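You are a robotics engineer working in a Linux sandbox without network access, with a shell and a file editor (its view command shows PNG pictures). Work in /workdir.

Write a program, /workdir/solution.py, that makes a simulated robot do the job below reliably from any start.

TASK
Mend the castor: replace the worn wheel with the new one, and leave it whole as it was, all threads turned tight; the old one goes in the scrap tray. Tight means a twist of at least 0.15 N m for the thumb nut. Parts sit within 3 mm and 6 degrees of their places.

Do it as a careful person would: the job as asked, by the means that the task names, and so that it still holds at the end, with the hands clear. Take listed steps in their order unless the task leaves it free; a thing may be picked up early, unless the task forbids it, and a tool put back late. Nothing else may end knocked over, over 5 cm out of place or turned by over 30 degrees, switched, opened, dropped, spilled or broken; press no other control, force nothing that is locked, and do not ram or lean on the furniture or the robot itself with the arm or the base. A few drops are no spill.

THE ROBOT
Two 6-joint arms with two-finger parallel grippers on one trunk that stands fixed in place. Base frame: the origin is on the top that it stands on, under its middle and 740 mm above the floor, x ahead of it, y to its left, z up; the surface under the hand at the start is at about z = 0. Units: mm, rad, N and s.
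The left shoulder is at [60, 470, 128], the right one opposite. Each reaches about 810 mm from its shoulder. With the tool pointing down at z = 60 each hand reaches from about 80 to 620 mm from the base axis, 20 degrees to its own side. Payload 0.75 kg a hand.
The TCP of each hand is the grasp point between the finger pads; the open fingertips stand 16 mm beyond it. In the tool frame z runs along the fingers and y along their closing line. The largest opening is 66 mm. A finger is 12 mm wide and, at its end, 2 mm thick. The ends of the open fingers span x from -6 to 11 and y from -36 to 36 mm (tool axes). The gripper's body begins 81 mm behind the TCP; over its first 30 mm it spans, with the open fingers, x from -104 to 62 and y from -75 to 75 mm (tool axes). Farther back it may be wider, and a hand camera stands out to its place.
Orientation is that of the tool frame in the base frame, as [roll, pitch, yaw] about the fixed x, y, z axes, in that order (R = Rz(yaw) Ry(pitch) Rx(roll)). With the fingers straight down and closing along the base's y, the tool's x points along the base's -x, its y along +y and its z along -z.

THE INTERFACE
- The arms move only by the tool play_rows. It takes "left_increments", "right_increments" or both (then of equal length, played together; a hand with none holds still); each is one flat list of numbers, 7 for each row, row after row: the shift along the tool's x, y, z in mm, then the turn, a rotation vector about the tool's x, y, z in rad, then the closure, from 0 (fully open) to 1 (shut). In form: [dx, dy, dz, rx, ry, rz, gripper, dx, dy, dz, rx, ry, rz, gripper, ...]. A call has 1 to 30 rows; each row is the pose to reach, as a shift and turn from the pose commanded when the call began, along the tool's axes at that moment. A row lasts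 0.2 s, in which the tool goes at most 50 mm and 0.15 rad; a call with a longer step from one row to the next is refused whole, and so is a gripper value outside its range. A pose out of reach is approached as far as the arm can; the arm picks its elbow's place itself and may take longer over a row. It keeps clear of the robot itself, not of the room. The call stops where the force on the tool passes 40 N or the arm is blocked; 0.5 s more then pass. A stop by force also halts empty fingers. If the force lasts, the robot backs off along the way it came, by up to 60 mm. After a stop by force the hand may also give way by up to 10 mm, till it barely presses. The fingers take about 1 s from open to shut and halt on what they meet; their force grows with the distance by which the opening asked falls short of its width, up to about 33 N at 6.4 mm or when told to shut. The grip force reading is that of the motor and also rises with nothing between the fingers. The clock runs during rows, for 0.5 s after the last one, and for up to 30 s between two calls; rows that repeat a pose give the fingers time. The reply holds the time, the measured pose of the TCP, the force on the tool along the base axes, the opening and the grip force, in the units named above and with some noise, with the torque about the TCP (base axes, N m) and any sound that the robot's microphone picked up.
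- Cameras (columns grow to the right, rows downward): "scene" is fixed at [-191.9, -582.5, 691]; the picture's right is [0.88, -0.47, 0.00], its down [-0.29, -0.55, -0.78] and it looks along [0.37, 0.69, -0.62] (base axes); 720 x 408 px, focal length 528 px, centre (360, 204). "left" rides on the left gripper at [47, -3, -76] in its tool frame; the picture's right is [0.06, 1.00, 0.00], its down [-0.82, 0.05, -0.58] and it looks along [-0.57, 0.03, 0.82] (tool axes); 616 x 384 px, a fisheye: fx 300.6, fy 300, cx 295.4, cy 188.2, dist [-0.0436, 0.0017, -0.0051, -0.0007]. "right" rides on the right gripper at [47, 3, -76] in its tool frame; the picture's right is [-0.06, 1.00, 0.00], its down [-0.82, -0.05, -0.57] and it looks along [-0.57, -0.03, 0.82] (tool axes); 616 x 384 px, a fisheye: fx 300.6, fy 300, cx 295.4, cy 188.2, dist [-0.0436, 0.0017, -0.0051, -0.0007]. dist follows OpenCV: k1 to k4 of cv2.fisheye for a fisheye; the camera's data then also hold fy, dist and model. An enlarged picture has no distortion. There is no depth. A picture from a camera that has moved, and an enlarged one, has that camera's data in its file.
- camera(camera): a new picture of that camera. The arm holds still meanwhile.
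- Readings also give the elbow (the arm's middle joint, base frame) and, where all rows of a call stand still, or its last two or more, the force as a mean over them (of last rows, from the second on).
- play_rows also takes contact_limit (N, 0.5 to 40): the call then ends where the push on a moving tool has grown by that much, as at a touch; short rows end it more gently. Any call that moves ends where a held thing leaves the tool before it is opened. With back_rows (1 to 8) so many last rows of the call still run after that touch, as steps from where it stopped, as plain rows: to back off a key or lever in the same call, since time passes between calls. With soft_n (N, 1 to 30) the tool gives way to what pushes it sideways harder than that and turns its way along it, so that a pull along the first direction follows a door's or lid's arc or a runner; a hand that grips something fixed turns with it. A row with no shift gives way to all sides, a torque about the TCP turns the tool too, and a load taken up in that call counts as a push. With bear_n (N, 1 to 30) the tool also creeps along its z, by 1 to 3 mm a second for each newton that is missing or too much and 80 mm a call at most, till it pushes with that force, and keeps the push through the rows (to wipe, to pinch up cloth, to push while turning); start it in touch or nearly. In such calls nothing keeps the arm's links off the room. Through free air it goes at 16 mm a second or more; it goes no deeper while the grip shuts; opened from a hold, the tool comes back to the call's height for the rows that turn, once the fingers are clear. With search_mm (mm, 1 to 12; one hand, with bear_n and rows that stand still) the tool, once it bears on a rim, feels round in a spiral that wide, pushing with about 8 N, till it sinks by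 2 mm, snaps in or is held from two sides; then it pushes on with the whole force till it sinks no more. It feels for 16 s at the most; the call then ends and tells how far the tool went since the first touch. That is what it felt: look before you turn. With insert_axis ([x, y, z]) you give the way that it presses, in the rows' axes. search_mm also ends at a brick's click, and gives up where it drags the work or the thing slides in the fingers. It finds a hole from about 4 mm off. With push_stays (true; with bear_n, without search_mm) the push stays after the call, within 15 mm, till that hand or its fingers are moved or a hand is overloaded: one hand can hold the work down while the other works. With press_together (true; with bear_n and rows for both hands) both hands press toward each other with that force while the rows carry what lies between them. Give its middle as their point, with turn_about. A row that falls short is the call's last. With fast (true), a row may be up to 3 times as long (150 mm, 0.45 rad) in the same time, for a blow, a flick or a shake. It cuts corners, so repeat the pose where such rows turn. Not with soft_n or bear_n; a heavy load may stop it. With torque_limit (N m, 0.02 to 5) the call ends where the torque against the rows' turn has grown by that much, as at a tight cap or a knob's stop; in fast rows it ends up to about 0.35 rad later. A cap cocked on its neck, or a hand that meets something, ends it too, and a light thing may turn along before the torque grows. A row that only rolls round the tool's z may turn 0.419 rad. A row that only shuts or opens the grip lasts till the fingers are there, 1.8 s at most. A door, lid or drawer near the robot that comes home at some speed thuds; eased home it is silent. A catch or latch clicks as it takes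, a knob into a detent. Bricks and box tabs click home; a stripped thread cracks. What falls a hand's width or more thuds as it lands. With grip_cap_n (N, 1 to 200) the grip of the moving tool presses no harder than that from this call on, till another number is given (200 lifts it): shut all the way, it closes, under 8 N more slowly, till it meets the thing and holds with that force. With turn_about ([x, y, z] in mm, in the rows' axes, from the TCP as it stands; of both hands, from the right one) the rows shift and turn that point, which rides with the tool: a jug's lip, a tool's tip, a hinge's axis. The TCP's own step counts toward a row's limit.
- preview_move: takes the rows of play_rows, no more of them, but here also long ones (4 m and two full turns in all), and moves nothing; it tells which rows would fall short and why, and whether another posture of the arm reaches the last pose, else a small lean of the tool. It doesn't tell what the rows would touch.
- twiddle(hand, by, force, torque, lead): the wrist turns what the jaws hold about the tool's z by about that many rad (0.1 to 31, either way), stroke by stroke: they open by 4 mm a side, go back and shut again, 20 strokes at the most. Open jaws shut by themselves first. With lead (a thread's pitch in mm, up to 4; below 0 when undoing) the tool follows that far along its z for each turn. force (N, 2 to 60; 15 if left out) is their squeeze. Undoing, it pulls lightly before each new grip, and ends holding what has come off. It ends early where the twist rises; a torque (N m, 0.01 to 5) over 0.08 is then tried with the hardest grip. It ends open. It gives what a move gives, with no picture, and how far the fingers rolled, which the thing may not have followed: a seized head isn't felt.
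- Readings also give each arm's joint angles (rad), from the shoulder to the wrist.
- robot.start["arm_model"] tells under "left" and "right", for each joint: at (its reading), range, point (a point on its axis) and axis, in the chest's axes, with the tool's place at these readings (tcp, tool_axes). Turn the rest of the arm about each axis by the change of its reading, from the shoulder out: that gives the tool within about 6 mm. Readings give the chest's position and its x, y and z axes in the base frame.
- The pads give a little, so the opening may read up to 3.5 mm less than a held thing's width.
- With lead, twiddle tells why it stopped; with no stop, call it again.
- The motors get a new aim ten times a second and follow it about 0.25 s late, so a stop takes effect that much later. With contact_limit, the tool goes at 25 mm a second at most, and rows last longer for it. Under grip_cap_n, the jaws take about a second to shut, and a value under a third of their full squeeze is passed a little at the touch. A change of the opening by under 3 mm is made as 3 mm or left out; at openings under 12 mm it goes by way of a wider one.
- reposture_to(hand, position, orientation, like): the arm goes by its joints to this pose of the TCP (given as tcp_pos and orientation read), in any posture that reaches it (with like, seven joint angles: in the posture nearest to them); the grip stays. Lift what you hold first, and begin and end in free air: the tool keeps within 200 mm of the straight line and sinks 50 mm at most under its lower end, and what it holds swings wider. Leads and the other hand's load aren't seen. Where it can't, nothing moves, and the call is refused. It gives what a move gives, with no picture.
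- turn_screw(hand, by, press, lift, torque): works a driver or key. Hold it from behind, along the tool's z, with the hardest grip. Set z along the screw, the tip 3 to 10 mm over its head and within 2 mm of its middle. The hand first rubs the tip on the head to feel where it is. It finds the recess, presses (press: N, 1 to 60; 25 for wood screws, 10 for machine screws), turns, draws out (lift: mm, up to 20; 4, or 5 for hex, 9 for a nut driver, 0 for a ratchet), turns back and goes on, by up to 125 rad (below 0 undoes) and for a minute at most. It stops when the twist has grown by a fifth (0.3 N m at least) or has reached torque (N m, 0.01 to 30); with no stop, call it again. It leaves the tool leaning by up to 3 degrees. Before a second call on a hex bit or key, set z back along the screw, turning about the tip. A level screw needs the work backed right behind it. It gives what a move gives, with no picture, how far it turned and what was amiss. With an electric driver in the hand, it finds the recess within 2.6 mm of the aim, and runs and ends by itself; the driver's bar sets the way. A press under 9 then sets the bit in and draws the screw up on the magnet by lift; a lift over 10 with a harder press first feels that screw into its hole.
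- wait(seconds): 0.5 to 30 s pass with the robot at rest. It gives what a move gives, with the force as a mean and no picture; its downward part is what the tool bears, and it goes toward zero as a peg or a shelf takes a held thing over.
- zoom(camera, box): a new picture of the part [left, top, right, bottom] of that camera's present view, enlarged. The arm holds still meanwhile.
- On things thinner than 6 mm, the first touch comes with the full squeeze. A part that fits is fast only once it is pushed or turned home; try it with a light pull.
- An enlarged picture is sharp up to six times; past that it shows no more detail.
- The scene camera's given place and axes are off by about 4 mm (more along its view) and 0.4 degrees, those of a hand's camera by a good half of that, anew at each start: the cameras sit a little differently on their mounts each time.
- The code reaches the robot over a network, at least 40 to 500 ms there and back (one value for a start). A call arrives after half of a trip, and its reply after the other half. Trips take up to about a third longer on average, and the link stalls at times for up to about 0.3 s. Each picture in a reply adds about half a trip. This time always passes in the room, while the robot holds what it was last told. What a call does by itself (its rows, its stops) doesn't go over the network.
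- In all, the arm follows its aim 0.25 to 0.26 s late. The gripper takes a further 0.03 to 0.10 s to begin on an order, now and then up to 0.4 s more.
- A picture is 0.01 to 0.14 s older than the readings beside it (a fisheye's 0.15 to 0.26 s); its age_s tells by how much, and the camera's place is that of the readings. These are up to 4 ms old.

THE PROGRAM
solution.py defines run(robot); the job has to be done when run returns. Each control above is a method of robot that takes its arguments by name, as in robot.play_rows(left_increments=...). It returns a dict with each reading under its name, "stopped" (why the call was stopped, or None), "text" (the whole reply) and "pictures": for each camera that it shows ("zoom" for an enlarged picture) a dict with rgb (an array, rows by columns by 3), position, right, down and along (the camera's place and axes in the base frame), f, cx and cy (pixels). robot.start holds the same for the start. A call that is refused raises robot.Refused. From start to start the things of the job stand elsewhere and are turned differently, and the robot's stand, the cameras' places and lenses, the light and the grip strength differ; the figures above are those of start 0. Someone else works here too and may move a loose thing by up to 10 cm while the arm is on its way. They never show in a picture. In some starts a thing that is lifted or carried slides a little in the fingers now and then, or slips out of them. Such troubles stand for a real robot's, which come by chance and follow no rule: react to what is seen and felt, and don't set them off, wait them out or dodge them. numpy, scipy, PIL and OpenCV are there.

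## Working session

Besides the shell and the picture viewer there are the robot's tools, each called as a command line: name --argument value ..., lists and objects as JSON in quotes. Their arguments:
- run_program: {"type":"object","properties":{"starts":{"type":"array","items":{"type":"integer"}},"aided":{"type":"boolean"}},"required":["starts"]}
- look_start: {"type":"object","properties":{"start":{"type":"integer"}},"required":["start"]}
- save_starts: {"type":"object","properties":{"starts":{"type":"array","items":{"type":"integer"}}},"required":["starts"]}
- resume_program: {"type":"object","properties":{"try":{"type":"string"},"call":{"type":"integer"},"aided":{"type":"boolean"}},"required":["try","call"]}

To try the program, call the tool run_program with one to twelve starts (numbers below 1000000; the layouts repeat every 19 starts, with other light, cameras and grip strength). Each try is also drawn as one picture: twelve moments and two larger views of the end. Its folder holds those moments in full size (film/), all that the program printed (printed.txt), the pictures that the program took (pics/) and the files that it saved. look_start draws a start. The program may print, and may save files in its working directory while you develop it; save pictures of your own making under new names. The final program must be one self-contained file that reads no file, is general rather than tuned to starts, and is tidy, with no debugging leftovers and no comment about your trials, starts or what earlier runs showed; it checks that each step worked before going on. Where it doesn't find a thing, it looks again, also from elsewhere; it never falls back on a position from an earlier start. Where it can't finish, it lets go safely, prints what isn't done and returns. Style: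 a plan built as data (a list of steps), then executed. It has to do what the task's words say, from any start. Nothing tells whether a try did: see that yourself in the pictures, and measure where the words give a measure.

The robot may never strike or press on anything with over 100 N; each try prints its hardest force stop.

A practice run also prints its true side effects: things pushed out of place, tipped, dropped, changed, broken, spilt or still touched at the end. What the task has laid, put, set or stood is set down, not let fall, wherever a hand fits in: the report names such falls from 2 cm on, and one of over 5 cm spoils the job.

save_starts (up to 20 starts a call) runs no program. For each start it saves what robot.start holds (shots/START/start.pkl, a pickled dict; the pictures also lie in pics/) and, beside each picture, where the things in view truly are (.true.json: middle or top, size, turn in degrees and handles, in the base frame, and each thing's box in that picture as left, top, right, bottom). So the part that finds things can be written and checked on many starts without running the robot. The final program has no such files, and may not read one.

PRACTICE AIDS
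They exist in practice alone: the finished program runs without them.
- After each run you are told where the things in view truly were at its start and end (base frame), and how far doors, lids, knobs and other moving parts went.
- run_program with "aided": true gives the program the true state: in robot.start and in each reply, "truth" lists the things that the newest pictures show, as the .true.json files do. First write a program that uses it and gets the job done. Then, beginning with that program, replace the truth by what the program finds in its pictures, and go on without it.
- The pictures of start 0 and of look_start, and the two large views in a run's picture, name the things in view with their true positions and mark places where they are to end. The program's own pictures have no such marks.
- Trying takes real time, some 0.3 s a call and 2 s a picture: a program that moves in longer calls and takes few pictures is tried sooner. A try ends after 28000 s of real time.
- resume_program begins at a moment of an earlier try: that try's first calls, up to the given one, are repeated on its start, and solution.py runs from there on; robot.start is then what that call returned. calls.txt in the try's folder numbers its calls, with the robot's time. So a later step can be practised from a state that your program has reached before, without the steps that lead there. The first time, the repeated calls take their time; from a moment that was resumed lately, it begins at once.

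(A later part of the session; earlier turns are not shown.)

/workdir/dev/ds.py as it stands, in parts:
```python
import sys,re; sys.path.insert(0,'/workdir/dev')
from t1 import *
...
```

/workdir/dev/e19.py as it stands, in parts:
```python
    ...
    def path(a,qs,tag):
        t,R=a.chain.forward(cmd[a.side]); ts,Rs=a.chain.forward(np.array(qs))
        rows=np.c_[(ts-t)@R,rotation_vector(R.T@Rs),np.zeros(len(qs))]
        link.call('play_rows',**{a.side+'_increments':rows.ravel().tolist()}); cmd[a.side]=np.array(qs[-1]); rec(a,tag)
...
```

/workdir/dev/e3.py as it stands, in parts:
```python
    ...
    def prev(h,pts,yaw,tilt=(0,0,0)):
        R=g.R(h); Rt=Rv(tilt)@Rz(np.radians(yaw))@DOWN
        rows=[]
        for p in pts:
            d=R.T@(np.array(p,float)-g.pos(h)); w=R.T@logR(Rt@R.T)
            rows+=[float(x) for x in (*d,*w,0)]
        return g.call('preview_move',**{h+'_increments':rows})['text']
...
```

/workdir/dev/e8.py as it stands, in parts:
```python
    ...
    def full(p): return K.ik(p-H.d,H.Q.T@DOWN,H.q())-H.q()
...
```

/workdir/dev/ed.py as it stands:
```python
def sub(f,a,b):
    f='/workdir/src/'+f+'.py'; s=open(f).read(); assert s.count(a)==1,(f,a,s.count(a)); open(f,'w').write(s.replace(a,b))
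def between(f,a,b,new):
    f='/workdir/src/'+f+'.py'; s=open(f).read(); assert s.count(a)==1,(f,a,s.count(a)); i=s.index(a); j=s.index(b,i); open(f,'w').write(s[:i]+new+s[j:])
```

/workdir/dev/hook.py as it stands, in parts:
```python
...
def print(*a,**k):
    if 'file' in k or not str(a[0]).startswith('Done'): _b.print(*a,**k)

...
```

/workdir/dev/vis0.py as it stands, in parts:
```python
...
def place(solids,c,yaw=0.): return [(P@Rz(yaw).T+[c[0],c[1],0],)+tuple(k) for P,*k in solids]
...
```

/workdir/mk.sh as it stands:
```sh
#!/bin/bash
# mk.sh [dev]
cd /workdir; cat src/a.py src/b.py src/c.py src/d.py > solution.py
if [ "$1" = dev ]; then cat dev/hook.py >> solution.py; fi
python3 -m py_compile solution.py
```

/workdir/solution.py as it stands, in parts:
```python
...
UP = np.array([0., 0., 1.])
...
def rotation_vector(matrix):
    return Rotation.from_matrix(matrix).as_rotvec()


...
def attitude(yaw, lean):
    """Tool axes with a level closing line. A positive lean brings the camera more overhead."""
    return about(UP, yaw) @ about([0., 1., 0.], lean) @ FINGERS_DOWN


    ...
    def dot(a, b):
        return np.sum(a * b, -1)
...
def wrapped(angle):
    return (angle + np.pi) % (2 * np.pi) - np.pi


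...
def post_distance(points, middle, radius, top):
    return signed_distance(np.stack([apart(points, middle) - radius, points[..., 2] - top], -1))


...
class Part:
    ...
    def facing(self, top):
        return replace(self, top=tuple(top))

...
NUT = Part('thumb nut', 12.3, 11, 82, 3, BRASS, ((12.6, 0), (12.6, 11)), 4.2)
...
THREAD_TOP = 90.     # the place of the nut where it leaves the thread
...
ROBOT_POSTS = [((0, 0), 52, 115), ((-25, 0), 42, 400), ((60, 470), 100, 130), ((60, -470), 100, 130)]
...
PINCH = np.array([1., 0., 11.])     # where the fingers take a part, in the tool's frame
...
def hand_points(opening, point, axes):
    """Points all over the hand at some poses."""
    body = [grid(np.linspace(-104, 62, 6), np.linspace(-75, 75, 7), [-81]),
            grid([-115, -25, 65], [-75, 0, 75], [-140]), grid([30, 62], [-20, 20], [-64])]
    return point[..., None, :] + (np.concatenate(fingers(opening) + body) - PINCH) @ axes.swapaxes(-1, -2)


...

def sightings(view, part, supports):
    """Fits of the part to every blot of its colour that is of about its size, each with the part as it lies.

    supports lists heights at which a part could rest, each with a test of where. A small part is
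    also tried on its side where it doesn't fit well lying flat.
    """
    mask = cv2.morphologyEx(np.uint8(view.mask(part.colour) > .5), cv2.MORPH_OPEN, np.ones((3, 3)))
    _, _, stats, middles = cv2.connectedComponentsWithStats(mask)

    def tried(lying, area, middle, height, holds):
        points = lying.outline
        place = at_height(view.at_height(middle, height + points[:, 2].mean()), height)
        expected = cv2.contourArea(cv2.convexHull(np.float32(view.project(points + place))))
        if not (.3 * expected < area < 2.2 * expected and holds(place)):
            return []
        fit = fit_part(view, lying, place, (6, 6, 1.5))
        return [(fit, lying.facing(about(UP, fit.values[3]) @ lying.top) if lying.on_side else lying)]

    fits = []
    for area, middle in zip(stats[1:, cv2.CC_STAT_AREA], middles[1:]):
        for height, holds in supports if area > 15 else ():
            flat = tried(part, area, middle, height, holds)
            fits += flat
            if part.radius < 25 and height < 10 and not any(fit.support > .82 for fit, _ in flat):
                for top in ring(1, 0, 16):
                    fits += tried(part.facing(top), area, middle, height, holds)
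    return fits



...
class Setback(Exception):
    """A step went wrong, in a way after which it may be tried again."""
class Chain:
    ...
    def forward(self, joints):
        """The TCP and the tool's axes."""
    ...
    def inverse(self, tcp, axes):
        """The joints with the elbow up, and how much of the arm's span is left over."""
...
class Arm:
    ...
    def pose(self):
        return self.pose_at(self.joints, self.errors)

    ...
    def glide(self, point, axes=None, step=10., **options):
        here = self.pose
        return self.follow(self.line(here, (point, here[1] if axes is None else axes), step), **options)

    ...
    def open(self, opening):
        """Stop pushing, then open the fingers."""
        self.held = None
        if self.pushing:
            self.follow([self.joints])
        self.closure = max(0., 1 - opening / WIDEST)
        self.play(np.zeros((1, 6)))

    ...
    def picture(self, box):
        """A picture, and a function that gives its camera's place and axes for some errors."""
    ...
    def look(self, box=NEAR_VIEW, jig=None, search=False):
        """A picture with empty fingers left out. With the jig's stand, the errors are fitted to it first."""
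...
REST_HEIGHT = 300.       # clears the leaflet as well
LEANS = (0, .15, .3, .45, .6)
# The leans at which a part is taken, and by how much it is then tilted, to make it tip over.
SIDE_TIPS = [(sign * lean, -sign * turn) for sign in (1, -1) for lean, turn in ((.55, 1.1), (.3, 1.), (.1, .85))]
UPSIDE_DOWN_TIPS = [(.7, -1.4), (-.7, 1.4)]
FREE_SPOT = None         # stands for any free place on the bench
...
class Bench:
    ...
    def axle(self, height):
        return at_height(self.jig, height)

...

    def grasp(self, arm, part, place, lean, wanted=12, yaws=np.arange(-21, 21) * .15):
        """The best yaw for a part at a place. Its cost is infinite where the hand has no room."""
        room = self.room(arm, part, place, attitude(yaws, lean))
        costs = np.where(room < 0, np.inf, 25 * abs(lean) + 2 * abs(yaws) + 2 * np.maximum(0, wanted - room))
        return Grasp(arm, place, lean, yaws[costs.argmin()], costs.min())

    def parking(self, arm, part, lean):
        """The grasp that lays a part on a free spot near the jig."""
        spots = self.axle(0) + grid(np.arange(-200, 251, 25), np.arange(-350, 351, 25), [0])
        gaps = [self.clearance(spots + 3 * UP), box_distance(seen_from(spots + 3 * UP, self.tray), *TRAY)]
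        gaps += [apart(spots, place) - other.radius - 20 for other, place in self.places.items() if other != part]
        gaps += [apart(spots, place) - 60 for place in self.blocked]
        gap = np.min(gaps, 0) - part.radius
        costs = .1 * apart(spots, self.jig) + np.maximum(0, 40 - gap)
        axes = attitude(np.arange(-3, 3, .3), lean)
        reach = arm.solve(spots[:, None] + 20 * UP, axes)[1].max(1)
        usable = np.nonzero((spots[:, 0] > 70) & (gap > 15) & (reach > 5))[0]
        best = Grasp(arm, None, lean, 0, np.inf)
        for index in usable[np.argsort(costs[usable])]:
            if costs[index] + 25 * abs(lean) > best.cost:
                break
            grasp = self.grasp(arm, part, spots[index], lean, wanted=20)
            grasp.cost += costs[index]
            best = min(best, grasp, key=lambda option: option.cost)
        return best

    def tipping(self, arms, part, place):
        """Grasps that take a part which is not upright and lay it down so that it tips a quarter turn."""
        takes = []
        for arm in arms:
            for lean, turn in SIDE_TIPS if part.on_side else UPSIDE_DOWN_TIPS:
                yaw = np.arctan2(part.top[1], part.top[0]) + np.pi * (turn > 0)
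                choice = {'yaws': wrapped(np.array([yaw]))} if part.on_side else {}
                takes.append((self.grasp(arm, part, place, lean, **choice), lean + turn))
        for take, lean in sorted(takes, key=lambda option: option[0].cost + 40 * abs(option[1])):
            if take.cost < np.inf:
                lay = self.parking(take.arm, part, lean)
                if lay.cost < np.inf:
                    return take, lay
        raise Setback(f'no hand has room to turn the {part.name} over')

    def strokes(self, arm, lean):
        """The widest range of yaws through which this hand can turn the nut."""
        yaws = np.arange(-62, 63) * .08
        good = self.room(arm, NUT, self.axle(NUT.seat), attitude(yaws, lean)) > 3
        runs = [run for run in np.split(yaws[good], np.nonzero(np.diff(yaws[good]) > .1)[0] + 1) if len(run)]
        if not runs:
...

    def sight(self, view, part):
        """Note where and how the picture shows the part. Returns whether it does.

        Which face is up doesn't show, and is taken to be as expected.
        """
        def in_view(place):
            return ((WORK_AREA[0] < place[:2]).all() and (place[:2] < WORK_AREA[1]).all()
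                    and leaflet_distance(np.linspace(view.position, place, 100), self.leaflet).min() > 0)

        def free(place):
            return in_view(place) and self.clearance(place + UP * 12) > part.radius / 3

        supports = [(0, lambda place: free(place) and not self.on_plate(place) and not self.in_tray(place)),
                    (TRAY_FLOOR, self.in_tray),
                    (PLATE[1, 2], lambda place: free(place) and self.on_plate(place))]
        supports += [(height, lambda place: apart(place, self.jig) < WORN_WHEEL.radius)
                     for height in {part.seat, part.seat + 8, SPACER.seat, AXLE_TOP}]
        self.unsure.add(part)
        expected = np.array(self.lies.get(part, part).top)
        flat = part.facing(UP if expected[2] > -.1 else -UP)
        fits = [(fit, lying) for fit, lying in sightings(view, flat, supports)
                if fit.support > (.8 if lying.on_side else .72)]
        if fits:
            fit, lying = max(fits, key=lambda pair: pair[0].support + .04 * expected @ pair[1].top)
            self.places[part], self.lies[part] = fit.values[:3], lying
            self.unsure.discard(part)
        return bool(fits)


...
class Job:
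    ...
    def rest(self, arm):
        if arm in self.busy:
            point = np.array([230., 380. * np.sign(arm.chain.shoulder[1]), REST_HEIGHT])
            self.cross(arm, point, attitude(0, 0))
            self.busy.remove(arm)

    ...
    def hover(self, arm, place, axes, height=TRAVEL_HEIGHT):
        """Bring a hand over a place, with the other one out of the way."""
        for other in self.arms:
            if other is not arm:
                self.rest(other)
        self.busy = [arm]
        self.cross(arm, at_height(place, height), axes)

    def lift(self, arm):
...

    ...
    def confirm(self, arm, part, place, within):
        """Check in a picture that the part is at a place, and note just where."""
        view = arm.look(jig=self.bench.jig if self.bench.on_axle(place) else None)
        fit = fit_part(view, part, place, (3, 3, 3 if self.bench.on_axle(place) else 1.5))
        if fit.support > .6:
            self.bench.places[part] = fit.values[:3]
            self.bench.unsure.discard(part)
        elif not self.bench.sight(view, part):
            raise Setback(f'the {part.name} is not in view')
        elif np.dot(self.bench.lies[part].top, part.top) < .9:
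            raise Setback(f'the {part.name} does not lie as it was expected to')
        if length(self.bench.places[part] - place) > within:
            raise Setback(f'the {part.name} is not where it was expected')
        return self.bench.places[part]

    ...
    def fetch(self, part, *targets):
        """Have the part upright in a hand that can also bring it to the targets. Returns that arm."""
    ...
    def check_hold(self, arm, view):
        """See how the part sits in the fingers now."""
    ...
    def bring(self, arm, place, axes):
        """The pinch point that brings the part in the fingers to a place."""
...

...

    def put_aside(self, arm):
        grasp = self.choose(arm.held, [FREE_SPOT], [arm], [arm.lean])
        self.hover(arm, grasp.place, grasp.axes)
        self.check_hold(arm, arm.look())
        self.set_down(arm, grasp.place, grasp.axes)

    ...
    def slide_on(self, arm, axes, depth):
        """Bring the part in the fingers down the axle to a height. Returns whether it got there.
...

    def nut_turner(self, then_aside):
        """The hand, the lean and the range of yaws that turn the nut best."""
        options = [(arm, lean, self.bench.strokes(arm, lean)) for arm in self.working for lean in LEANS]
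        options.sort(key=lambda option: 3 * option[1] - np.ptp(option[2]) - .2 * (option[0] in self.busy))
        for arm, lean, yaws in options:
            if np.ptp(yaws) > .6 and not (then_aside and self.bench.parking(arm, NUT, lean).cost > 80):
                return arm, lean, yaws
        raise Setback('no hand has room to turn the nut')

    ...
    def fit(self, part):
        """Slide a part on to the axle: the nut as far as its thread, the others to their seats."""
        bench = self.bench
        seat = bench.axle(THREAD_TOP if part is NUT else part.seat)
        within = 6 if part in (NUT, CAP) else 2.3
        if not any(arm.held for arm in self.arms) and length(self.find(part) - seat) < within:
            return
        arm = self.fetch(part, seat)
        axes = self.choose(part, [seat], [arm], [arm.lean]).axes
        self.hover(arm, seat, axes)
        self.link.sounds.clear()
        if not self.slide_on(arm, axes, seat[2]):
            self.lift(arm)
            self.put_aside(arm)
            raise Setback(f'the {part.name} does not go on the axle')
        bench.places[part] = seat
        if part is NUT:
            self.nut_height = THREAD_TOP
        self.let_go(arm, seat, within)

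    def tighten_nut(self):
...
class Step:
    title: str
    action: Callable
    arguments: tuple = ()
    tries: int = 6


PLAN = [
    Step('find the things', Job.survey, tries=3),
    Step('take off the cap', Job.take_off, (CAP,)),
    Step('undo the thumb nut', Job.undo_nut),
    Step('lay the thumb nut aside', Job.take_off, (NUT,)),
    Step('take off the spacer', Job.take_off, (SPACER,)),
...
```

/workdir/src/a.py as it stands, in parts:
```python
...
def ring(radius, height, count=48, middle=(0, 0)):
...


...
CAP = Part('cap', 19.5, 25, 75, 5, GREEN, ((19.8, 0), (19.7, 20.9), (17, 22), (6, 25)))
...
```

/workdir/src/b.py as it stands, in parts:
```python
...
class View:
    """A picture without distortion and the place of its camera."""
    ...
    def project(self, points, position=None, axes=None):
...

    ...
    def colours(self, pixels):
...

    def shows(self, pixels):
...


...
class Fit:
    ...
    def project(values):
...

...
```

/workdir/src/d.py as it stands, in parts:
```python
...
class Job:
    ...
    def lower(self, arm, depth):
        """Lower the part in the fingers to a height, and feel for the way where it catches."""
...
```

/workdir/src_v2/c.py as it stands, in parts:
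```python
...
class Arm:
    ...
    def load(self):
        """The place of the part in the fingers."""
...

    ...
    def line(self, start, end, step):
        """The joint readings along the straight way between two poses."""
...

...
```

View /workdir/v/x.png

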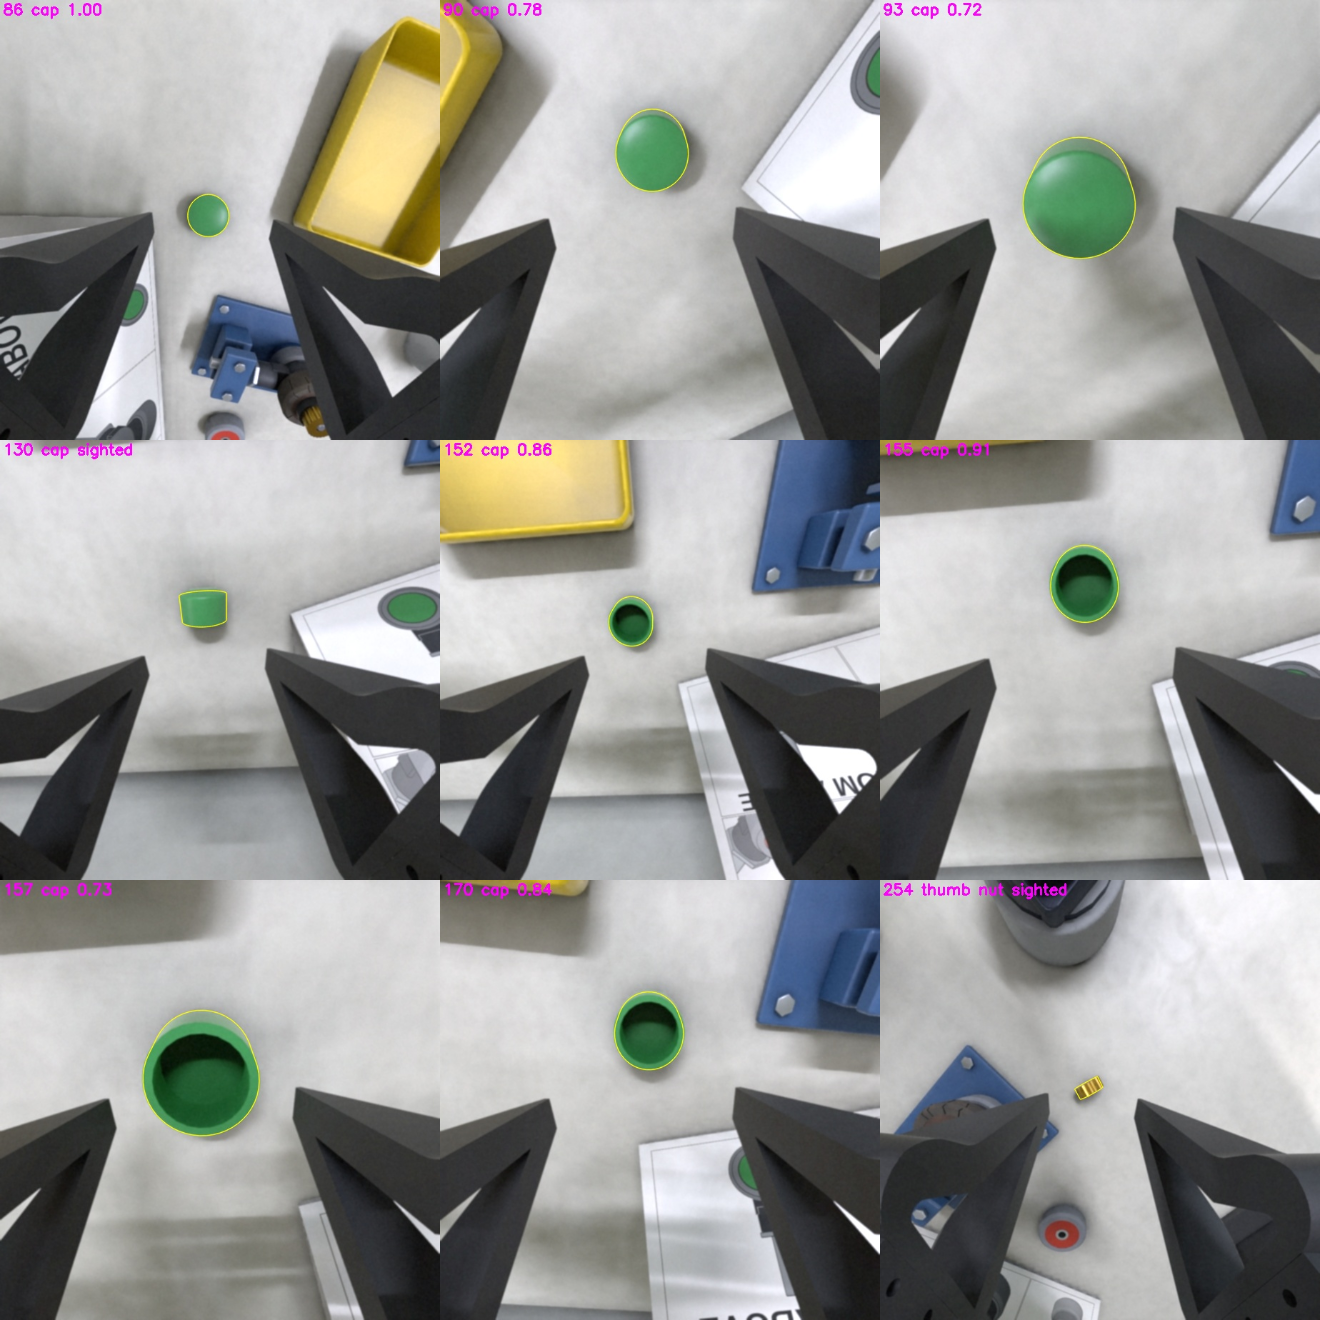

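```bash
cd /workdir; sed -n 80p runs/034_start3/log.txt | cut -c100-; tail -4 runs/034_start3/calls.txt | cut -c1-300; grep -n "would meet" runs/*/log.txt | cut -c1-170 | head -20; cat dev/t4.py | head -60; cat dev/t1.py | head -40
```

```text
5.1 |right hand out of reach, approached as far as the arm can: row 12 (row 12: the arm would meet the robot's body; short by 1.0 mm an
57 112.5 s zoom
58 116.0 s play_rows
59 117.4 s play_rows
60 122.0 s play_rows
runs/034_start13/log.txt:311:255 510s l tip_over.pick_up.hover.cross n13 [-101.7   49.1  135.4] y-0.06 t11.6 F[ 0  4 -2] T0.01 w40.6 |left hand out of reach, approached a
runs/034_start3/log.txt:80:58 116s r tip_over.pick_up.hover.cross n14 [-130.2  -30.1  134.7] y0.26 t15.7 F[-2 -5 -2] T-0.05 w55.1 |right hand out of reach, approached as 
runs/034_start3/log.txt:82:59 117s r tip_over.pick_up.hover.cross n17 [-130.6  -30.2  133.7] y0.28 t15.1 F[-1 -6 -2] T-0.00 w55.1 |right hand out of reach, approached as 
import sys; sys.path.insert(0,'dev')
from t1 import *
class R: pass
for s in range(19):
    st=pickle.load(open(f'shots/{s}/start.pkl','rb')); T=truth(s); r=R(); r.start=st; J=Job(r); B=J.bench; t=time.time()
    B.jig=np.array([*C[s],0.]); B.tray=B.jig+[0,-240,0]
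    v=View(st['pictures']['scene']); B.tray[2]=best_stand([v],TRAY_PATTERN,[*WORK_AREA[0],-np.pi/2],[*WORK_AREA[1],np.pi/2])[0][2]
    L=T.get('leaflet',{'centre':[375,-41],'yaw':-81}); a=np.radians(L['yaw']+90); B.leaflet=np.array([L['centre'][0]-96.5*np.cos(a),L['centre'][1]-96.5*np.sin(a),a])
    B.places={p:B.axle(p.seat) for p in (CAP,NUT,SPACER,WORN_WHEEL)}; B.places[NEW_WHEEL]=at_height(T['new wheel']['centre'],0)
    out=[]
    def g(x): return '%s%.2f/%.1f(%.0f)'%(x.arm.side[0],x.lean,x.yaw,x.cost)
    try:
        out.append('cal '+' '.join(g(J.choose(CAP,[B.axle(165)],[A],wanted=30)) for A in J.arms)); J.busy=[J.arms[1]]
        for p in (CAP,NUT,SPACER):
            if p is NUT: A,ln,y=J.nut_turner(True); out.append('turn %s%.2f %.1f..%.1f'%(A.side[0],ln,*y))
            else: x=J.choose(p,[B.places[p],None]); A,ln=x.arm,x.lean; out.append(g(x))
            J.busy=[A]; A.lean=ln; B.unsure={p}; x=B.parking(A,p,ln); sp=x.place; B.places[p]=sp; B.unsure=set(); out.append('>%d,%d(%.0f)'%(*(sp-B.axle(0))[:2],x.cost))
        tp=at_height(B.tray,4); x=J.choose(WORN_WHEEL,[B.places[WORN_WHEEL],tp]); out.append('W '+g(x)+'>'+g(J.choose(WORN_WHEEL,[tp],[x.arm],[x.lean],25))); B.places[WORN_WHEEL]=tp; J.busy=[x.arm]
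        for p in (NEW_WHEEL,SPACER,NUT,CAP):
            x=J.choose(p,[B.places[p],B.axle(p.seat)]); out.append(p.name[:3]+' '+g(x)); B.places[p]=B.axle(p.seat); J.busy=[x.arm]
    except Setback as e: out.append(str(e))
    print(s,' '.join(out),'%.1fs'%(time.time()-t))
print([A.solve(np.array([230,380*np.sign(A.chain.shoulder[1]),300.]),attitude(0,0)) for A in J.arms])
import sys,json,pickle,time,glob
from PIL import Image
for f in 'abcd': exec(open(f'/workdir/src/{f}.py').read())
np.set_printoptions(precision=2,suppress=True,linewidth=170)
C={0:(190,30),1:(140,30),2:(240,80),3:(240,-20),4:(240,-20),5:(90,80),6:(140,30),7:(140,30),8:(290,-120),9:(140,-20),10:(240,-20),11:(190,-20),12:(290,30),13:(190,80),14:(240,30),15:(240,-20),16:(140,30),17:(290,-70),18:(240,-70)}
def truth(s):
    T={}
    for f in glob.glob(f'shots/{s}/pics/*.true.json'):
        d=json.load(open(f))
        for t in (d if isinstance(d,list) else d['things']):
            if 'centre' in t: T[t['name']]=t
    return T
def load(f):
    f=f.rsplit('.',1)[0]; d=json.load(open(f+'.json')); d['rgb']=np.array(Image.open(f+'.png').convert('RGB')); return d
def sheet(ims,cols,out,k=1):
    H=max(i.shape[0] for i in ims);W=max(i.shape[1] for i in ims)
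    S=np.zeros((H*((len(ims)+cols-1)//cols),W*cols,3),np.uint8)
    for n,i in enumerate(ims): S[H*(n//cols):H*(n//cols)+i.shape[0],W*(n%cols):W*(n%cols)+i.shape[1]]=i
    Image.fromarray(cv2.resize(S,None,fx=k,fy=k,interpolation=cv2.INTER_AREA)).save(out)
def shown(v,solids=(),mask=None):
    im=(np.clip(v.image/1.3,0,1)**.8*255).astype(np.uint8)
    cs,_=cv2.findContours(v.open,cv2.RETR_LIST,cv2.CHAIN_APPROX_SIMPLE); cv2.drawContours(im,cs,-1,(0,160,255),1)
    if mask is not None:
        cs,_=cv2.findContours(np.uint8(mask>.5),cv2.RETR_LIST,cv2.CHAIN_APPROX_SIMPLE); cv2.drawContours(im,cs,-1,(255,0,255),1)
    for P in solids: cv2.polylines(im,[cv2.convexHull(np.int32(v.project(P)*16))],True,(255,255,0),1,cv2.LINE_AA,4)
    return im
if __name__=='__main__':
  for s in range(19):
    st=pickle.load(open(f'shots/{s}/start.pkl','rb')); v=View(st['pictures']['scene']); T=truth(s); c=np.array([*C[s],0.]); t=time.time()
    j,sc=best_stand([v],JIG_PATTERN,[*WORK_AREA[0],-np.pi],[*WORK_AREA[1],np.pi]); f=fit_stand(v,JIG_SOLIDS,j,10); o=f.values-c
    tr,sc2=best_stand([v],TRAY_PATTERN,[*WORK_AREA[0],-np.pi/2],[*WORK_AREA[1],np.pi/2]); g=fit_stand(v,TRAY_SOLIDS,tr,15)
    lf,sc3=best_stand([v],LEAFLET_PATTERN,[*WORK_AREA[0],-.7],[*WORK_AREA[1]+[150,0],.7])
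    L=T.get('leaflet',{'centre':[375,-41],'yaw':-81}); a=np.radians(L['yaw']+90); l0=np.array([L['centre'][0]-96.5*np.cos(a),L['centre'][1]-96.5*np.sin(a),a])
    W=sightings(v,NEW_WHEEL,[(0,lambda p:leaflet_distance(np.linspace(v.position,p,60),lf).min()>0)])
    print(s,'jig',j-c,'%.2f'%sc,o,'%.2f'%f.support,'| tray',tr-c-o+[0,240,0],'%.2f'%sc2,g.values-c-o+[0,240,0],'%.2f'%g.support,'| leaf',lf-l0-o,'%.2f'%sc3,'| wheel',[((w.values[:2]-T['new wheel']['centre'][:2]-o[:2]).round(),round(w.support,2)) for w in W],'%.1fs'%(time.time()-t))
  for h in ('left','right'):
    K=Chain(st['arm_model'][h],np.array(st['chest position'])); q=np.random.default_rng(0).uniform([-1,-.5,.3,-1,.5,-3],[1.3,1,2,1,2,3],(200,6)); q2,_=K.inverse(*K.forward(q)); print(abs(q2-q).max(0)*1000)
    print(K.inverse(np.array(st[h+'_tcp_pos']),Rotation.from_euler('xyz',st[h+'_orientation']).as_matrix()),st[h+'_joint angles'])
```

```bash
cd /workdir; cat > dev/exp_prev.py <<'E'
def _probe(job):
    import pickle
    rng=np.random.default_rng(0); out=[]
    for arm in job.arms: job.rest(arm)
    for arm in job.arms:
        s=np.sign(arm.chain.shoulder[1])
        job.hover(arm,np.array([220.,60*s,0]),attitude(0,0),150)
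        tcp,axes=arm.chain.forward(arm.aim)
        n=0
        while n<500:
            p=np.array([rng.uniform(30,220),s*rng.uniform(-200,300),rng.choice([10,135])]); yaw=rng.uniform(-3,3); lean=rng.uniform(-.7,.7)
            A=attitude(yaw,lean); q,sp=arm.chain.inverse(p-A@PINCH,A)
            play=np.minimum(q-arm.chain.range[:,0],arm.chain.range[:,1]-q)
            if sp<10 or play[1:].min()<.05 or not 1.1<q[0]<1.6: continue
            H=hand_points(55,p,A)
            if min(post_distance(H,*P).min() for P in ROBOT_POSTS)<-5: continue
            t=p-A@PINCH; n+=1
            r=job.link.robot.preview_move(**{arm.side+'_increments':[*((t-tcp)@axes),*rotation_vector(axes.T@A),0.]})
            out.append((arm.side,p,yaw,lean,q,min(post_distance(H,*P).min() for P in ROBOT_POSTS),r['text']))
    pickle.dump(out,open('prev.pkl','wb'))
PLAN[:]=[Step('probe',_probe,(),1)]
E
./mk.sh dev && cat dev/exp_prev.py >> solution.py
```

```text
(no output)
```

run_program --starts '[3]' --aided true

```text
start 3: the program ran to its end; ended at 220 s after 1008 calls; force stops 0; side effects: none; picture: runs/035_start3/film.png
truly, at the start (base frame, mm): new wheel middle [212.0, 132.0, 11.0], turned -49.0 degrees; hub cap middle [240.0, -20.0, 87.0], turned -90.0 degrees; worn wheel middle [240.0, -20.0, 63.0], turned -90.0 degrees; scrap tray top [240.0, -260.0, 4.0], turned -90.0 degrees; leaflet middle [497.0, 86.0, 133.0], turned -77.0 degrees; scrap tray middle [240.0, -260.0, 20.0], turned -90.0 degrees
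truly, at the end (base frame, mm): new wheel middle [212.0, 132.0, 11.0], turned -49.0 degrees; hub cap middle [240.0, -20.0, 87.0], turned -90.0 degrees; worn wheel middle [240.0, -20.0, 63.0], turned -90.0 degrees; scrap tray top [240.0, -260.0, 4.0], turned -90.0 degrees; scrap tray middle [240.0, -260.0, 20.0], turned -90.0 degrees; leaflet middle [497.0, 86.0, 133.0], turned -77.0 degrees
calls 8 robot time 123.2 real 143
```

```bash
cd /workdir; python3 - <<'E'
import pickle,numpy as np,collections,re
D=pickle.load(open('runs/035_start3/prev.pkl','rb'))
print(collections.Counter(re.sub(r'[-\d.]+','#',d[6])[:150] for d in D).most_common(6))
import matplotlib
E
python3 - <<'E'
import pickle,numpy as np,re,cv2
D=pickle.load(open('/workdir/runs/035_start3/prev.pkl','rb'))
im=np.full((900,1300,3),255,np.uint8)
for s,p,yaw,lean,q,cl,t in D:
    bad='body' in t; other=(not bad) and 'short' in t and 'no row' not in t.lower()
    c=(0,0,255) if bad else (0,160,0)
    cv2.circle(im,(int((q[0]-1.1)*1200)+20,int(880-min(cl,140)*5.8-30)),3,c,-1)
    cv2.circle(im,(int((q[0]-1.1)*1200)+680,int(450-p[1]*(1 if s=='left' else -1)*1.4)),3,c,-1)
for k in np.arange(1.1,1.61,.1):
    for o in (20,680): cv2.line(im,(int((k-1.1)*1200)+o,0),(int((k-1.1)*1200)+o,900),(200,200,200))
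cv2.imwrite('/workdir/v/x.png',im)
E
```

```text
[('every row is in reach', 410), ("right hand would fall short: row # (row #: the arm would meet the robot's body; short by # mm and # rad; no clear posture reaches the last pose from h", 234), ("left hand would fall short: row # (row #: the arm would meet the robot's body; short by # mm and # rad; no clear posture reaches the last pose from he", 229), ('left hand would fall short: row # (row #: joint # at its end (# is at the shoulder); short by # mm and # rad; another posture of the arm reaches the l', 47), ('left hand would fall short: row # (row #: joint # at its end (# is at the shoulder); short by # mm and # rad; no clear posture reaches the last pose f', 30), ('right hand would fall short: row # (row #: joint # at its end (# is at the shoulder); short by # mm and # rad; another posture of the arm reaches the ', 27)]Traceback (most recent call last):
  File "<stdin>", line 4, in <module>
ModuleNotFoundError: No module named 'matplotlib'
```

View /workdir/v/x.png

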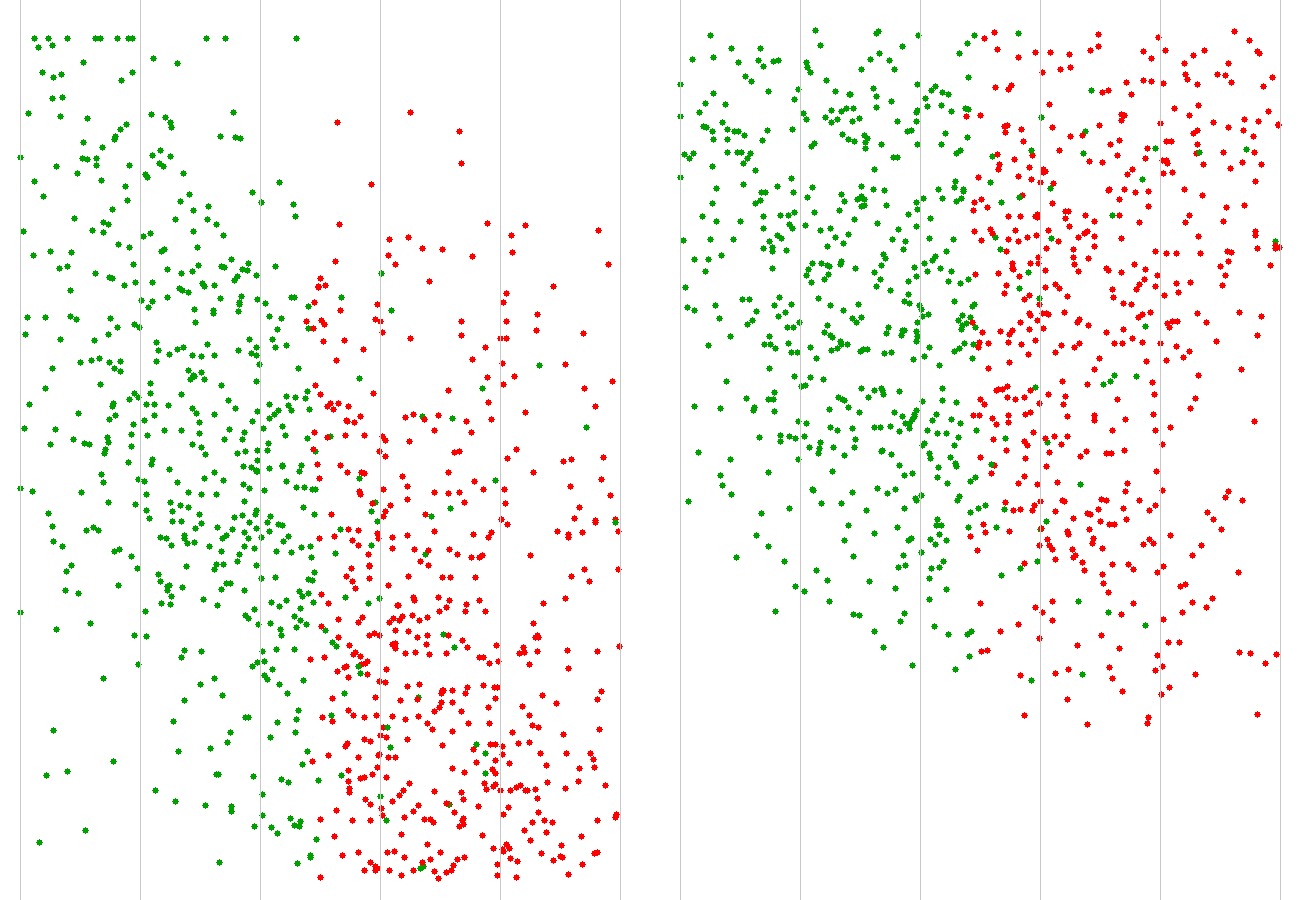

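```bash
cd /workdir; cat dev/ed.py; python3 - <<'E'
import sys; sys.path.insert(0,'dev')
from t1 import *
import re
def ratio(view,place,r_in,r_out):
    a=view.colours(view.project(np.stack([ring(r,CAP.height,24) for r in (r_in,r_out)])+place))
    ok=view.shows(view.project(ring(r_out,CAP.height,24)+place))
    q=a[0,:,1]/np.maximum(a[1,:,1],.01)
    return np.median(q[ok]) if ok.any() else 9
up=[];inv=[]
for d in sorted(glob.glob('runs/03[1-4]_start*')):
    try: V=pickle.load(open(d+'/fits.pkl','rb'))
    except Exception: continue
    pics=sorted(glob.glob(d+'/pics/*zoom*.png'))
    for v in V:
        if v[1]!='cap' or v[11]<.6 or v[7][0]!=3: continue
        f=[p for p in pics if int(re.search(r'/(\d+)_',p.split('pics')[1]).group(1))==v[0]]
        if not f: continue
        view=View(load(f[0])); view.position,view.axes=v[2],v[3]; view.open=cv2.imdecode(v[15],0)
        tilt=v[14][0]['tilt'] if v[14] else -1
        r=[ratio(view,v[10][:3],a,b) for a,b in ((12,17.8),(13.5,17.8),(11,17.5))]
        (inv if tilt>150 else up if tilt<20 else []).append(r+[int(d.split('/')[1][:3]),int(d.split('start')[1]),v[0]])
up=np.array(up); print(len(up),np.percentile(up[:,:3],[0,1,5,50],axis=0)); print(up[np.argsort(up[:,0])[:5]]); print(np.array(inv))
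E
```

```text
def sub(f,a,b):
    f='/workdir/src/'+f+'.py'; s=open(f).read(); assert s.count(a)==1,(f,a,s.count(a)); open(f,'w').write(s.replace(a,b))
def between(f,a,b,new):
    f='/workdir/src/'+f+'.py'; s=open(f).read(); assert s.count(a)==1,(f,a,s.count(a)); i=s.index(a); j=s.index(b,i); open(f,'w').write(s[:i]+new+s[j:])
54 [[0.75 0.8  0.61]
 [0.76 0.81 0.61]
 [0.87 0.87 0.89]
 [1.   0.97 1.  ]]
[[  0.75   0.82   0.62  31.    14.    23.  ]
 [  0.77   0.93   0.61  32.   103.    21.  ]
 [  0.87   0.9    0.93  33.   116.    12.  ]
 [  0.87   0.9    0.91  31.    26.    12.  ]
 [  0.89   0.92   0.88  32.   104.    19.  ]]
[]
```

```bash
cd /workdir; cat > dev/hol.py <<'E'
import sys; sys.path.insert(0,'dev')
from t1 import *
import re,os
def ratio(view,place,r_in,r_out,pc):
    a=view.colours(view.project(np.stack([ring(r,CAP.height,24) for r in (r_in,r_out)])+place))
    ok=view.shows(view.project(ring(r_out,CAP.height,24)+place))
    return np.percentile(a[0,ok,1],pc)/np.percentile(a[1,ok,1],pc) if ok.any() else 9
up=[];inv=[]
for d in sorted(glob.glob('runs/03[1-9]_start*')+glob.glob('runs/04*_start*')):
    try: V=pickle.load(open(d+'/fits.pkl','rb'))
    except Exception: continue
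    last={v[0]:v for v in V}
    for v in last.values():
        if v[1]!='cap' or v[11]<.6 or v[7][0]==2.5: continue
        f=d+'/o%03d.jpg'%v[0]
        if not os.path.exists(f): continue
        view=View.__new__(View); view.image=np.float32((cv2.imread(f)[...,::-1]/255)**1.25*1.3); view.position,view.axes,view.focal,view.centre=v[2:6]; view.open=cv2.imdecode(v[15],0)
        tilt=v[14][0]['tilt'] if v[14] else -1
        r=[ratio(view,v[10][:3],a,b,c) for a,b,c in ((12,17,50),(13,17,50),(12,17,25),(13,17,25))]
        (inv if tilt>150 else up if tilt<20 else []).append(r+[int(d.split('/')[1][:3]),int(d.split('start')[1]),v[0]])
up=np.array(up); print(len(up),np.percentile(up[:,:4],[0,1,5,50],axis=0)); print(up[np.argsort(up[:,2])[:5]]); print(np.array(inv))
E
python3 dev/hol.py
```

```text
242 [[0.76 0.82 0.89 0.88]
 [0.94 0.93 0.9  0.91]
 [0.97 0.97 0.99 0.98]
 [1.03 1.02 1.07 1.06]]
[[  0.76   0.82   0.89   0.91  32.   104.   381.  ]
 [  1.01   0.97   0.89   0.88  33.   116.    19.  ]
 [  1.     0.99   0.9    0.9   34.    13.    93.  ]
 [  1.04   1.01   0.9    0.92  31.    14.    23.  ]
 [  1.01   1.01   0.93   0.94  31.    17.    12.  ]]
[[  0.51   0.48   0.5    0.39  34.    13.   152.  ]
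 [  0.48   0.46   0.55   0.53  34.    13.   155.  ]
 [  0.45   0.44   0.21   0.18  34.    13.   157.  ]
 [  0.47   0.46   0.57   0.53  34.    13.   170.  ]]
```

```bash
cd /workdir; cat > /tmp/e9.py <<'E'
import sys; sys.path.insert(0,'/workdir/dev')
from ed import *
sub('b','''def sightings(view, part, supports):''','''def shows_hollow(view, place):
    """Whether the cap at this place is darker within its rim, as it is when upside down."""
    inner, outer = (view.project(ring(radius, CAP.height, 24) + place) for radius in (13, 17))
    shown = view.shows(inner) & view.shows(outer)
    return shown.any() and (np.percentile(view.colours(inner[None])[0, shown, 1], 25)
                            < .7 * np.percentile(view.colours(outer[None])[0, shown, 1], 25))


def sightings(view, part, supports):''')
sub('d','''LEANS = (0, .15, .3, .45, .6)
''','''YAWS = np.arange(-21, 21) * .15
LEANS = (0, .15, .3, .45, .6)
''')
between('d','''    def grasp(self, arm, part, place, lean, wanted=12''','''        costs = np.where(room < 0''','''    def grasp(self, arm, part, place, lean, wanted=12, yaws=YAWS, also=()):
        """The best yaw for a part at a place. Its cost is infinite where the hand has no room.

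        It needs room at the lean from which it looks at the part too, and at those given in also.
        """
        room = np.min([self.room(arm, part, place, attitude(yaws, each))
                       for each in {lean, max(lean, 0), *also}], 0)
''')
sub('d','def parking(self, arm, part, lean):','def parking(self, arm, part, lean, also=()):')
sub('d','spots[index], lean, wanted=20)','spots[index], lean, wanted=20, also=also)')
between('d','''    def tipping(self, arms, part, place):''','''        raise Setback(f'no hand has room to turn the {part.name} over')''','''    def tipping(self, arms, part, place):
        """Grasps that take a part which is not upright and lay it down so that it tips a quarter turn.

        Where there is no room for that, they only bring it to a spot that has room.
        """
        tips = SIDE_TIPS if part.on_side else UPSIDE_DOWN_TIPS
        options = []
        for arm in arms:
            for lean, turn in tips + [(lean, 0) for lean in LEANS]:
                ways = np.array([turn > 0] if turn else [0, 1])
                yaws = wrapped(np.arctan2(part.top[1], part.top[0]) + np.pi * ways) if part.on_side else YAWS
                take = self.grasp(arm, part, place, lean, yaws=yaws)
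                options.append((take.cost + 40 * abs(lean + turn) + 200 * (turn == 0), take, turn))
        for cost, take, turn in sorted(options, key=lambda option: option[0]):
            if cost < np.inf:
                next_leans = () if part.on_side and turn else (take.lean,) if turn else (tips[0][0], -tips[0][0])
                lay = self.parking(take.arm, part, take.lean + turn, also=next_leans)
                if lay.cost < np.inf:
                    return take, lay
''')
between('d','''    def sight(self, view, part):''','''        def in_view(place):''','''    def note(self, view, part, place):
        """Note where and how a part lies. Only the cap shows which of its faces is up."""
        if part == CAP and not part.on_side:
            part = CAP.facing(-UP if shows_hollow(view, place) else UP)
        self.places[part], self.lies[part] = place, part
        self.unsure.discard(part)

    def sight(self, view, part):
        """Seek a part all over a picture. Returns whether it shows."""
''')
sub('d','''            self.places[part], self.lies[part] = fit.values[:3], lying
            self.unsure.discard(part)
''','''            self.note(view, lying, fit.values[:3])
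''')
between('d','''        if fit.support > .6:
            self.bench.places[part] = fit''','''            raise Setback(f'the {part.name} does not lie''','''        if fit.support > .6:
            self.bench.note(view, part, fit.values[:3])
        elif not self.bench.sight(view, part):
            raise Setback(f'the {part.name} is not in view')
        if np.dot(self.bench.lies[part].top, part.top) < .9:
''')
sub('d','''        if not self.slide_on(arm, axes, seat[2]):
            self.lift(arm)
            self.put_aside(arm)
            raise Setback(f'the {part.name} does not go on the axle')
        bench.places[part] = seat
''','''        if not self.slide_on(arm, axes, seat[2]):
            self.put_aside(arm)
            raise Setback(f'the {part.name} does not go on the axle')
        if part is NUT and not self.meets_thread(arm):
            self.put_aside(arm)
            bench.lies[NUT] = NUT.facing(-UP)
            raise Setback('the thumb nut misses the thread, as it does when upside down')
        bench.places[part] = seat
''')
sub('d','''    def put_aside(self, arm):
''','''    def put_aside(self, arm):
        self.lift(arm)
''')
sub('d','''    def nut_turner(self, then_aside):''','''    def meets_thread(self, arm):
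        """Whether the nut in the fingers stays up on its thread when it is pushed down lightly."""
        arm.glide(self.bring(arm, self.bench.axle(NUT.seat - 1), arm.pose[1]), step=3, touching=True)
        self.check_hold(arm, arm.look(jig=self.bench.jig))
        return arm.load[2] > (NUT.seat + THREAD_TOP) / 2 - .5

    def nut_turner(self, then_aside):''')
sub('d','tries: int = 6','tries: int = 8')
E
python3 /tmp/e9.py; cat > dev/exp_tip.py <<'E'

_sh=shows_hollow
def _spoil(job,part):
    global shows_hollow
    B=job.bench; B.lies[part]=part.facing(-UP)
    if part is CAP:
        shows_hollow=lambda v,p: job.bench.lies[CAP].top[2]<0
    try: job.put_aside(job.fetch(part,FREE_SPOT))
    finally: shows_hollow=_sh
PLAN.insert(4,Step('spoil nut',_spoil,(NUT,),2))
PLAN.insert(2,Step('spoil cap',_spoil,(CAP,),2))
E
./mk.sh dev && cat dev/exp_tip.py >> solution.py; grep -h "slide_on.*look\|fit thumb nut" runs/032_start10*/log.txt | grep -A1 "slide_on.look" | grep "fit thumb" | cut -c1-140 | head -12
```

```text
     fit thumb nut from [152.1 123.2   0.3] to [152.3 122.7   0.3] tilt 0.0 sup 1.00 [((154), (121), 0, 0)]
     fit thumb nut from [ 0.1  0.  90.4] to [ 0.1 -0.  89.7] tilt 0.1 sup 0.99 [((0), (0), 90, 0)]
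     fit thumb nut from [ 0.  0. 82.] to [ 0.  -0.3 83. ] tilt -0.0 sup 1.00 [((0), (0), 82, 0)]
     fit thumb nut from [ 74.7 226.6   0.2] to [ 74.  225.5   0.4] tilt -0.0 sup 0.95 [((76), (224), 0, 0)]
     fit thumb nut from [-0.1  0.1 89.5] to [ 0.2  0.1 89. ] tilt -0.6 sup 0.89 [((0), (0), 90, 0)]
     fit thumb nut from [ 0.  0. 82.] to [-0.4  0.4 82.6] tilt -0.0 sup 0.99 [((0), (0), 82, 0)]
     fit thumb nut from [-51.4 199.7   0.2] to [-52.4 199.9   0.2] tilt -0.0 sup 0.96 [((-53), (200), 0, 0)]
     fit thumb nut from [-0.2 -0.1 90.2] to [-0.5  0.  90. ] tilt 0.3 sup 0.90 [((0), (0), 90, 0)]
     fit thumb nut from [ 0.  0. 82.] to [ 0.1  1.3 83.5] tilt 0.0 sup 0.93 [((0), (0), 82, 0)]
     fit thumb nut from [-100.    51.4    0.4] to [-100.9   51.9    0.6] tilt 0.0 sup 0.95 [((-101), (53), 0, 0)]
     fit thumb nut from [-0.6  0.2 89.9] to [-0.5  0.1 89.9] tilt -0.0 sup 1.00 [((0), (0), 90, 0)]
     fit thumb nut from [ 0.  0. 82.] to [-0.   0.1 83.4] tilt -0.0 sup 0.98 [((0), (0), 82, 0)]
```

run_program --starts '[3,13,5,8]' --aided true

```text
start 3: the program ran to its end; ended at 1018 s after 534 calls; force stops 0; side effects: none; picture: runs/036_start3/film.png
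truly, at the start (base frame, mm): new wheel middle [212.0, 132.0, 11.0], turned -49.0 degrees; hub cap middle [240.0, -20.0, 87.0], turned -90.0 degrees; worn wheel middle [240.0, -20.0, 63.0], turned -90.0 degrees; scrap tray top [240.0, -260.0, 4.0], turned -90.0 degrees; leaflet middle [497.0, 86.0, 133.0], turned -77.0 degrees; scrap tray middle [240.0, -260.0, 20.0], turned -90.0 degrees
truly, at the end (base frame, mm): new wheel middle [240.0, -20.0, 63.0], turned -49.0 degrees; hub cap middle [240.0, -20.0, 87.0], turned -85.0 degrees; worn wheel middle [244.0, -260.0, 15.0], turned -90.0 degrees; scrap tray top [240.0, -260.0, 4.0], turned -90.0 degrees; scrap tray middle [240.0, -260.0, 20.0], turned -90.0 degrees
Setback (put the thumb nut on the axle): the thumb nut misses the thread, as it does when upside down
The thumb nut has taken a twist of 0.33 N m
calls 534 robot time 1017.5 real 496

start 13: the program ran to its end; ended at 1169 s after 614 calls; force stops 0; side effects: none; picture: runs/036_start13/film.png
truly, at the start (base frame, mm): new wheel middle [230.0, 228.0, 11.0], turned -11.0 degrees; hub cap middle [190.0, 80.0, 87.0], turned -90.0 degrees; worn wheel middle [190.0, 80.0, 63.0], turned -90.0 degrees; scrap tray top [190.0, -160.0, 4.0], turned -90.0 degrees; leaflet middle [435.0, 183.0, 133.0], turned -75.0 degrees; scrap tray middle [190.0, -160.0, 20.0], turned -90.0 degrees
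truly, at the end (base frame, mm): new wheel middle [190.0, 80.0, 63.0], turned -11.0 degrees; hub cap middle [190.0, 80.0, 87.0], turned 5.0 degrees; worn wheel middle [186.0, -160.0, 15.0], turned -55.0 degrees; scrap tray top [190.0, -160.0, 4.0], turned -90.0 degrees; leaflet middle [435.0, 183.0, 133.0], turned -75.0 degrees; scrap tray middle [190.0, -160.0, 20.0], turned -90.0 degrees
Setback (put the thumb nut on the axle): the thumb nut misses the thread, as it does when upside down
The thumb nut has taken a twist of 0.41 N m
Setback (put the cap on): the cap does not lie as it was expected to
calls 614 robot time 1168.7 real 549

start 5: the program ran to its end; ended at 1617 s after 757 calls; force stops 0; side effects: none; picture: runs/036_start5/film.png
truly, at the start (base frame, mm): new wheel middle [177.0, 293.0, 11.0], turned -165.0 degrees; hub cap middle [90.0, 80.0, 87.0], turned -90.0 degrees; worn wheel middle [90.0, 80.0, 63.0], turned -90.0 degrees; scrap tray top [90.0, -160.0, 4.0], turned -90.0 degrees
truly, at the end (base frame, mm): new wheel middle [89.0, 80.0, 63.0], turned -164.0 degrees; hub cap middle [90.0, 80.0, 87.0], turned -157.0 degrees; worn wheel middle [92.0, -160.0, 15.0], turned -75.0 degrees; scrap tray top [90.0, -160.0, 4.0], turned -90.0 degrees; scrap tray middle [90.0, -160.0, 20.0], turned -90.0 degrees; leaflet middle [375.0, -41.0, 133.0], turned -81.0 degrees
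Setback (put the thumb nut on the axle): the thumb nut misses the thread, as it does when upside down
The thumb nut has taken a twist of 0.51 N m
Setback (put the cap on): the cap does not lie as it was expected to
calls 757 robot time 1617.3 real 737

start 8: the program ran to its end; ended at 1072 s after 576 calls; force stops 0; side effects: none; picture: runs/036_start8/film.png
truly, at the start (base frame, mm): new wheel middle [256.0, 67.0, 11.0], turned 143.0 degrees; hub cap middle [290.0, -120.0, 87.0], turned -90.0 degrees; worn wheel middle [290.0, -120.0, 63.0], turned -90.0 degrees; scrap tray top [290.0, -360.0, 4.0], turned -90.0 degrees; scrap tray middle [290.0, -360.0, 20.0], turned -90.0 degrees; leaflet middle [568.0, -109.0, 133.0], turned -86.0 degrees
truly, at the end (base frame, mm): new wheel middle [290.0, -120.0, 63.0], turned -124.0 degrees; hub cap middle [290.0, -120.0, 87.0], turned 121.0 degrees; worn wheel middle [295.0, -361.0, 15.0], turned -90.0 degrees; scrap tray top [290.0, -360.0, 4.0], turned -90.0 degrees; scrap tray middle [290.0, -360.0, 20.0], turned -90.0 degrees
Setback (put the thumb nut on the axle): the thumb nut is not in view
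Setback (put the thumb nut on the axle): the thumb nut misses the thread, as it does when upside down
The thumb nut has taken a twist of 0.44 N m
calls 576 robot time 1071.8 real 516
```

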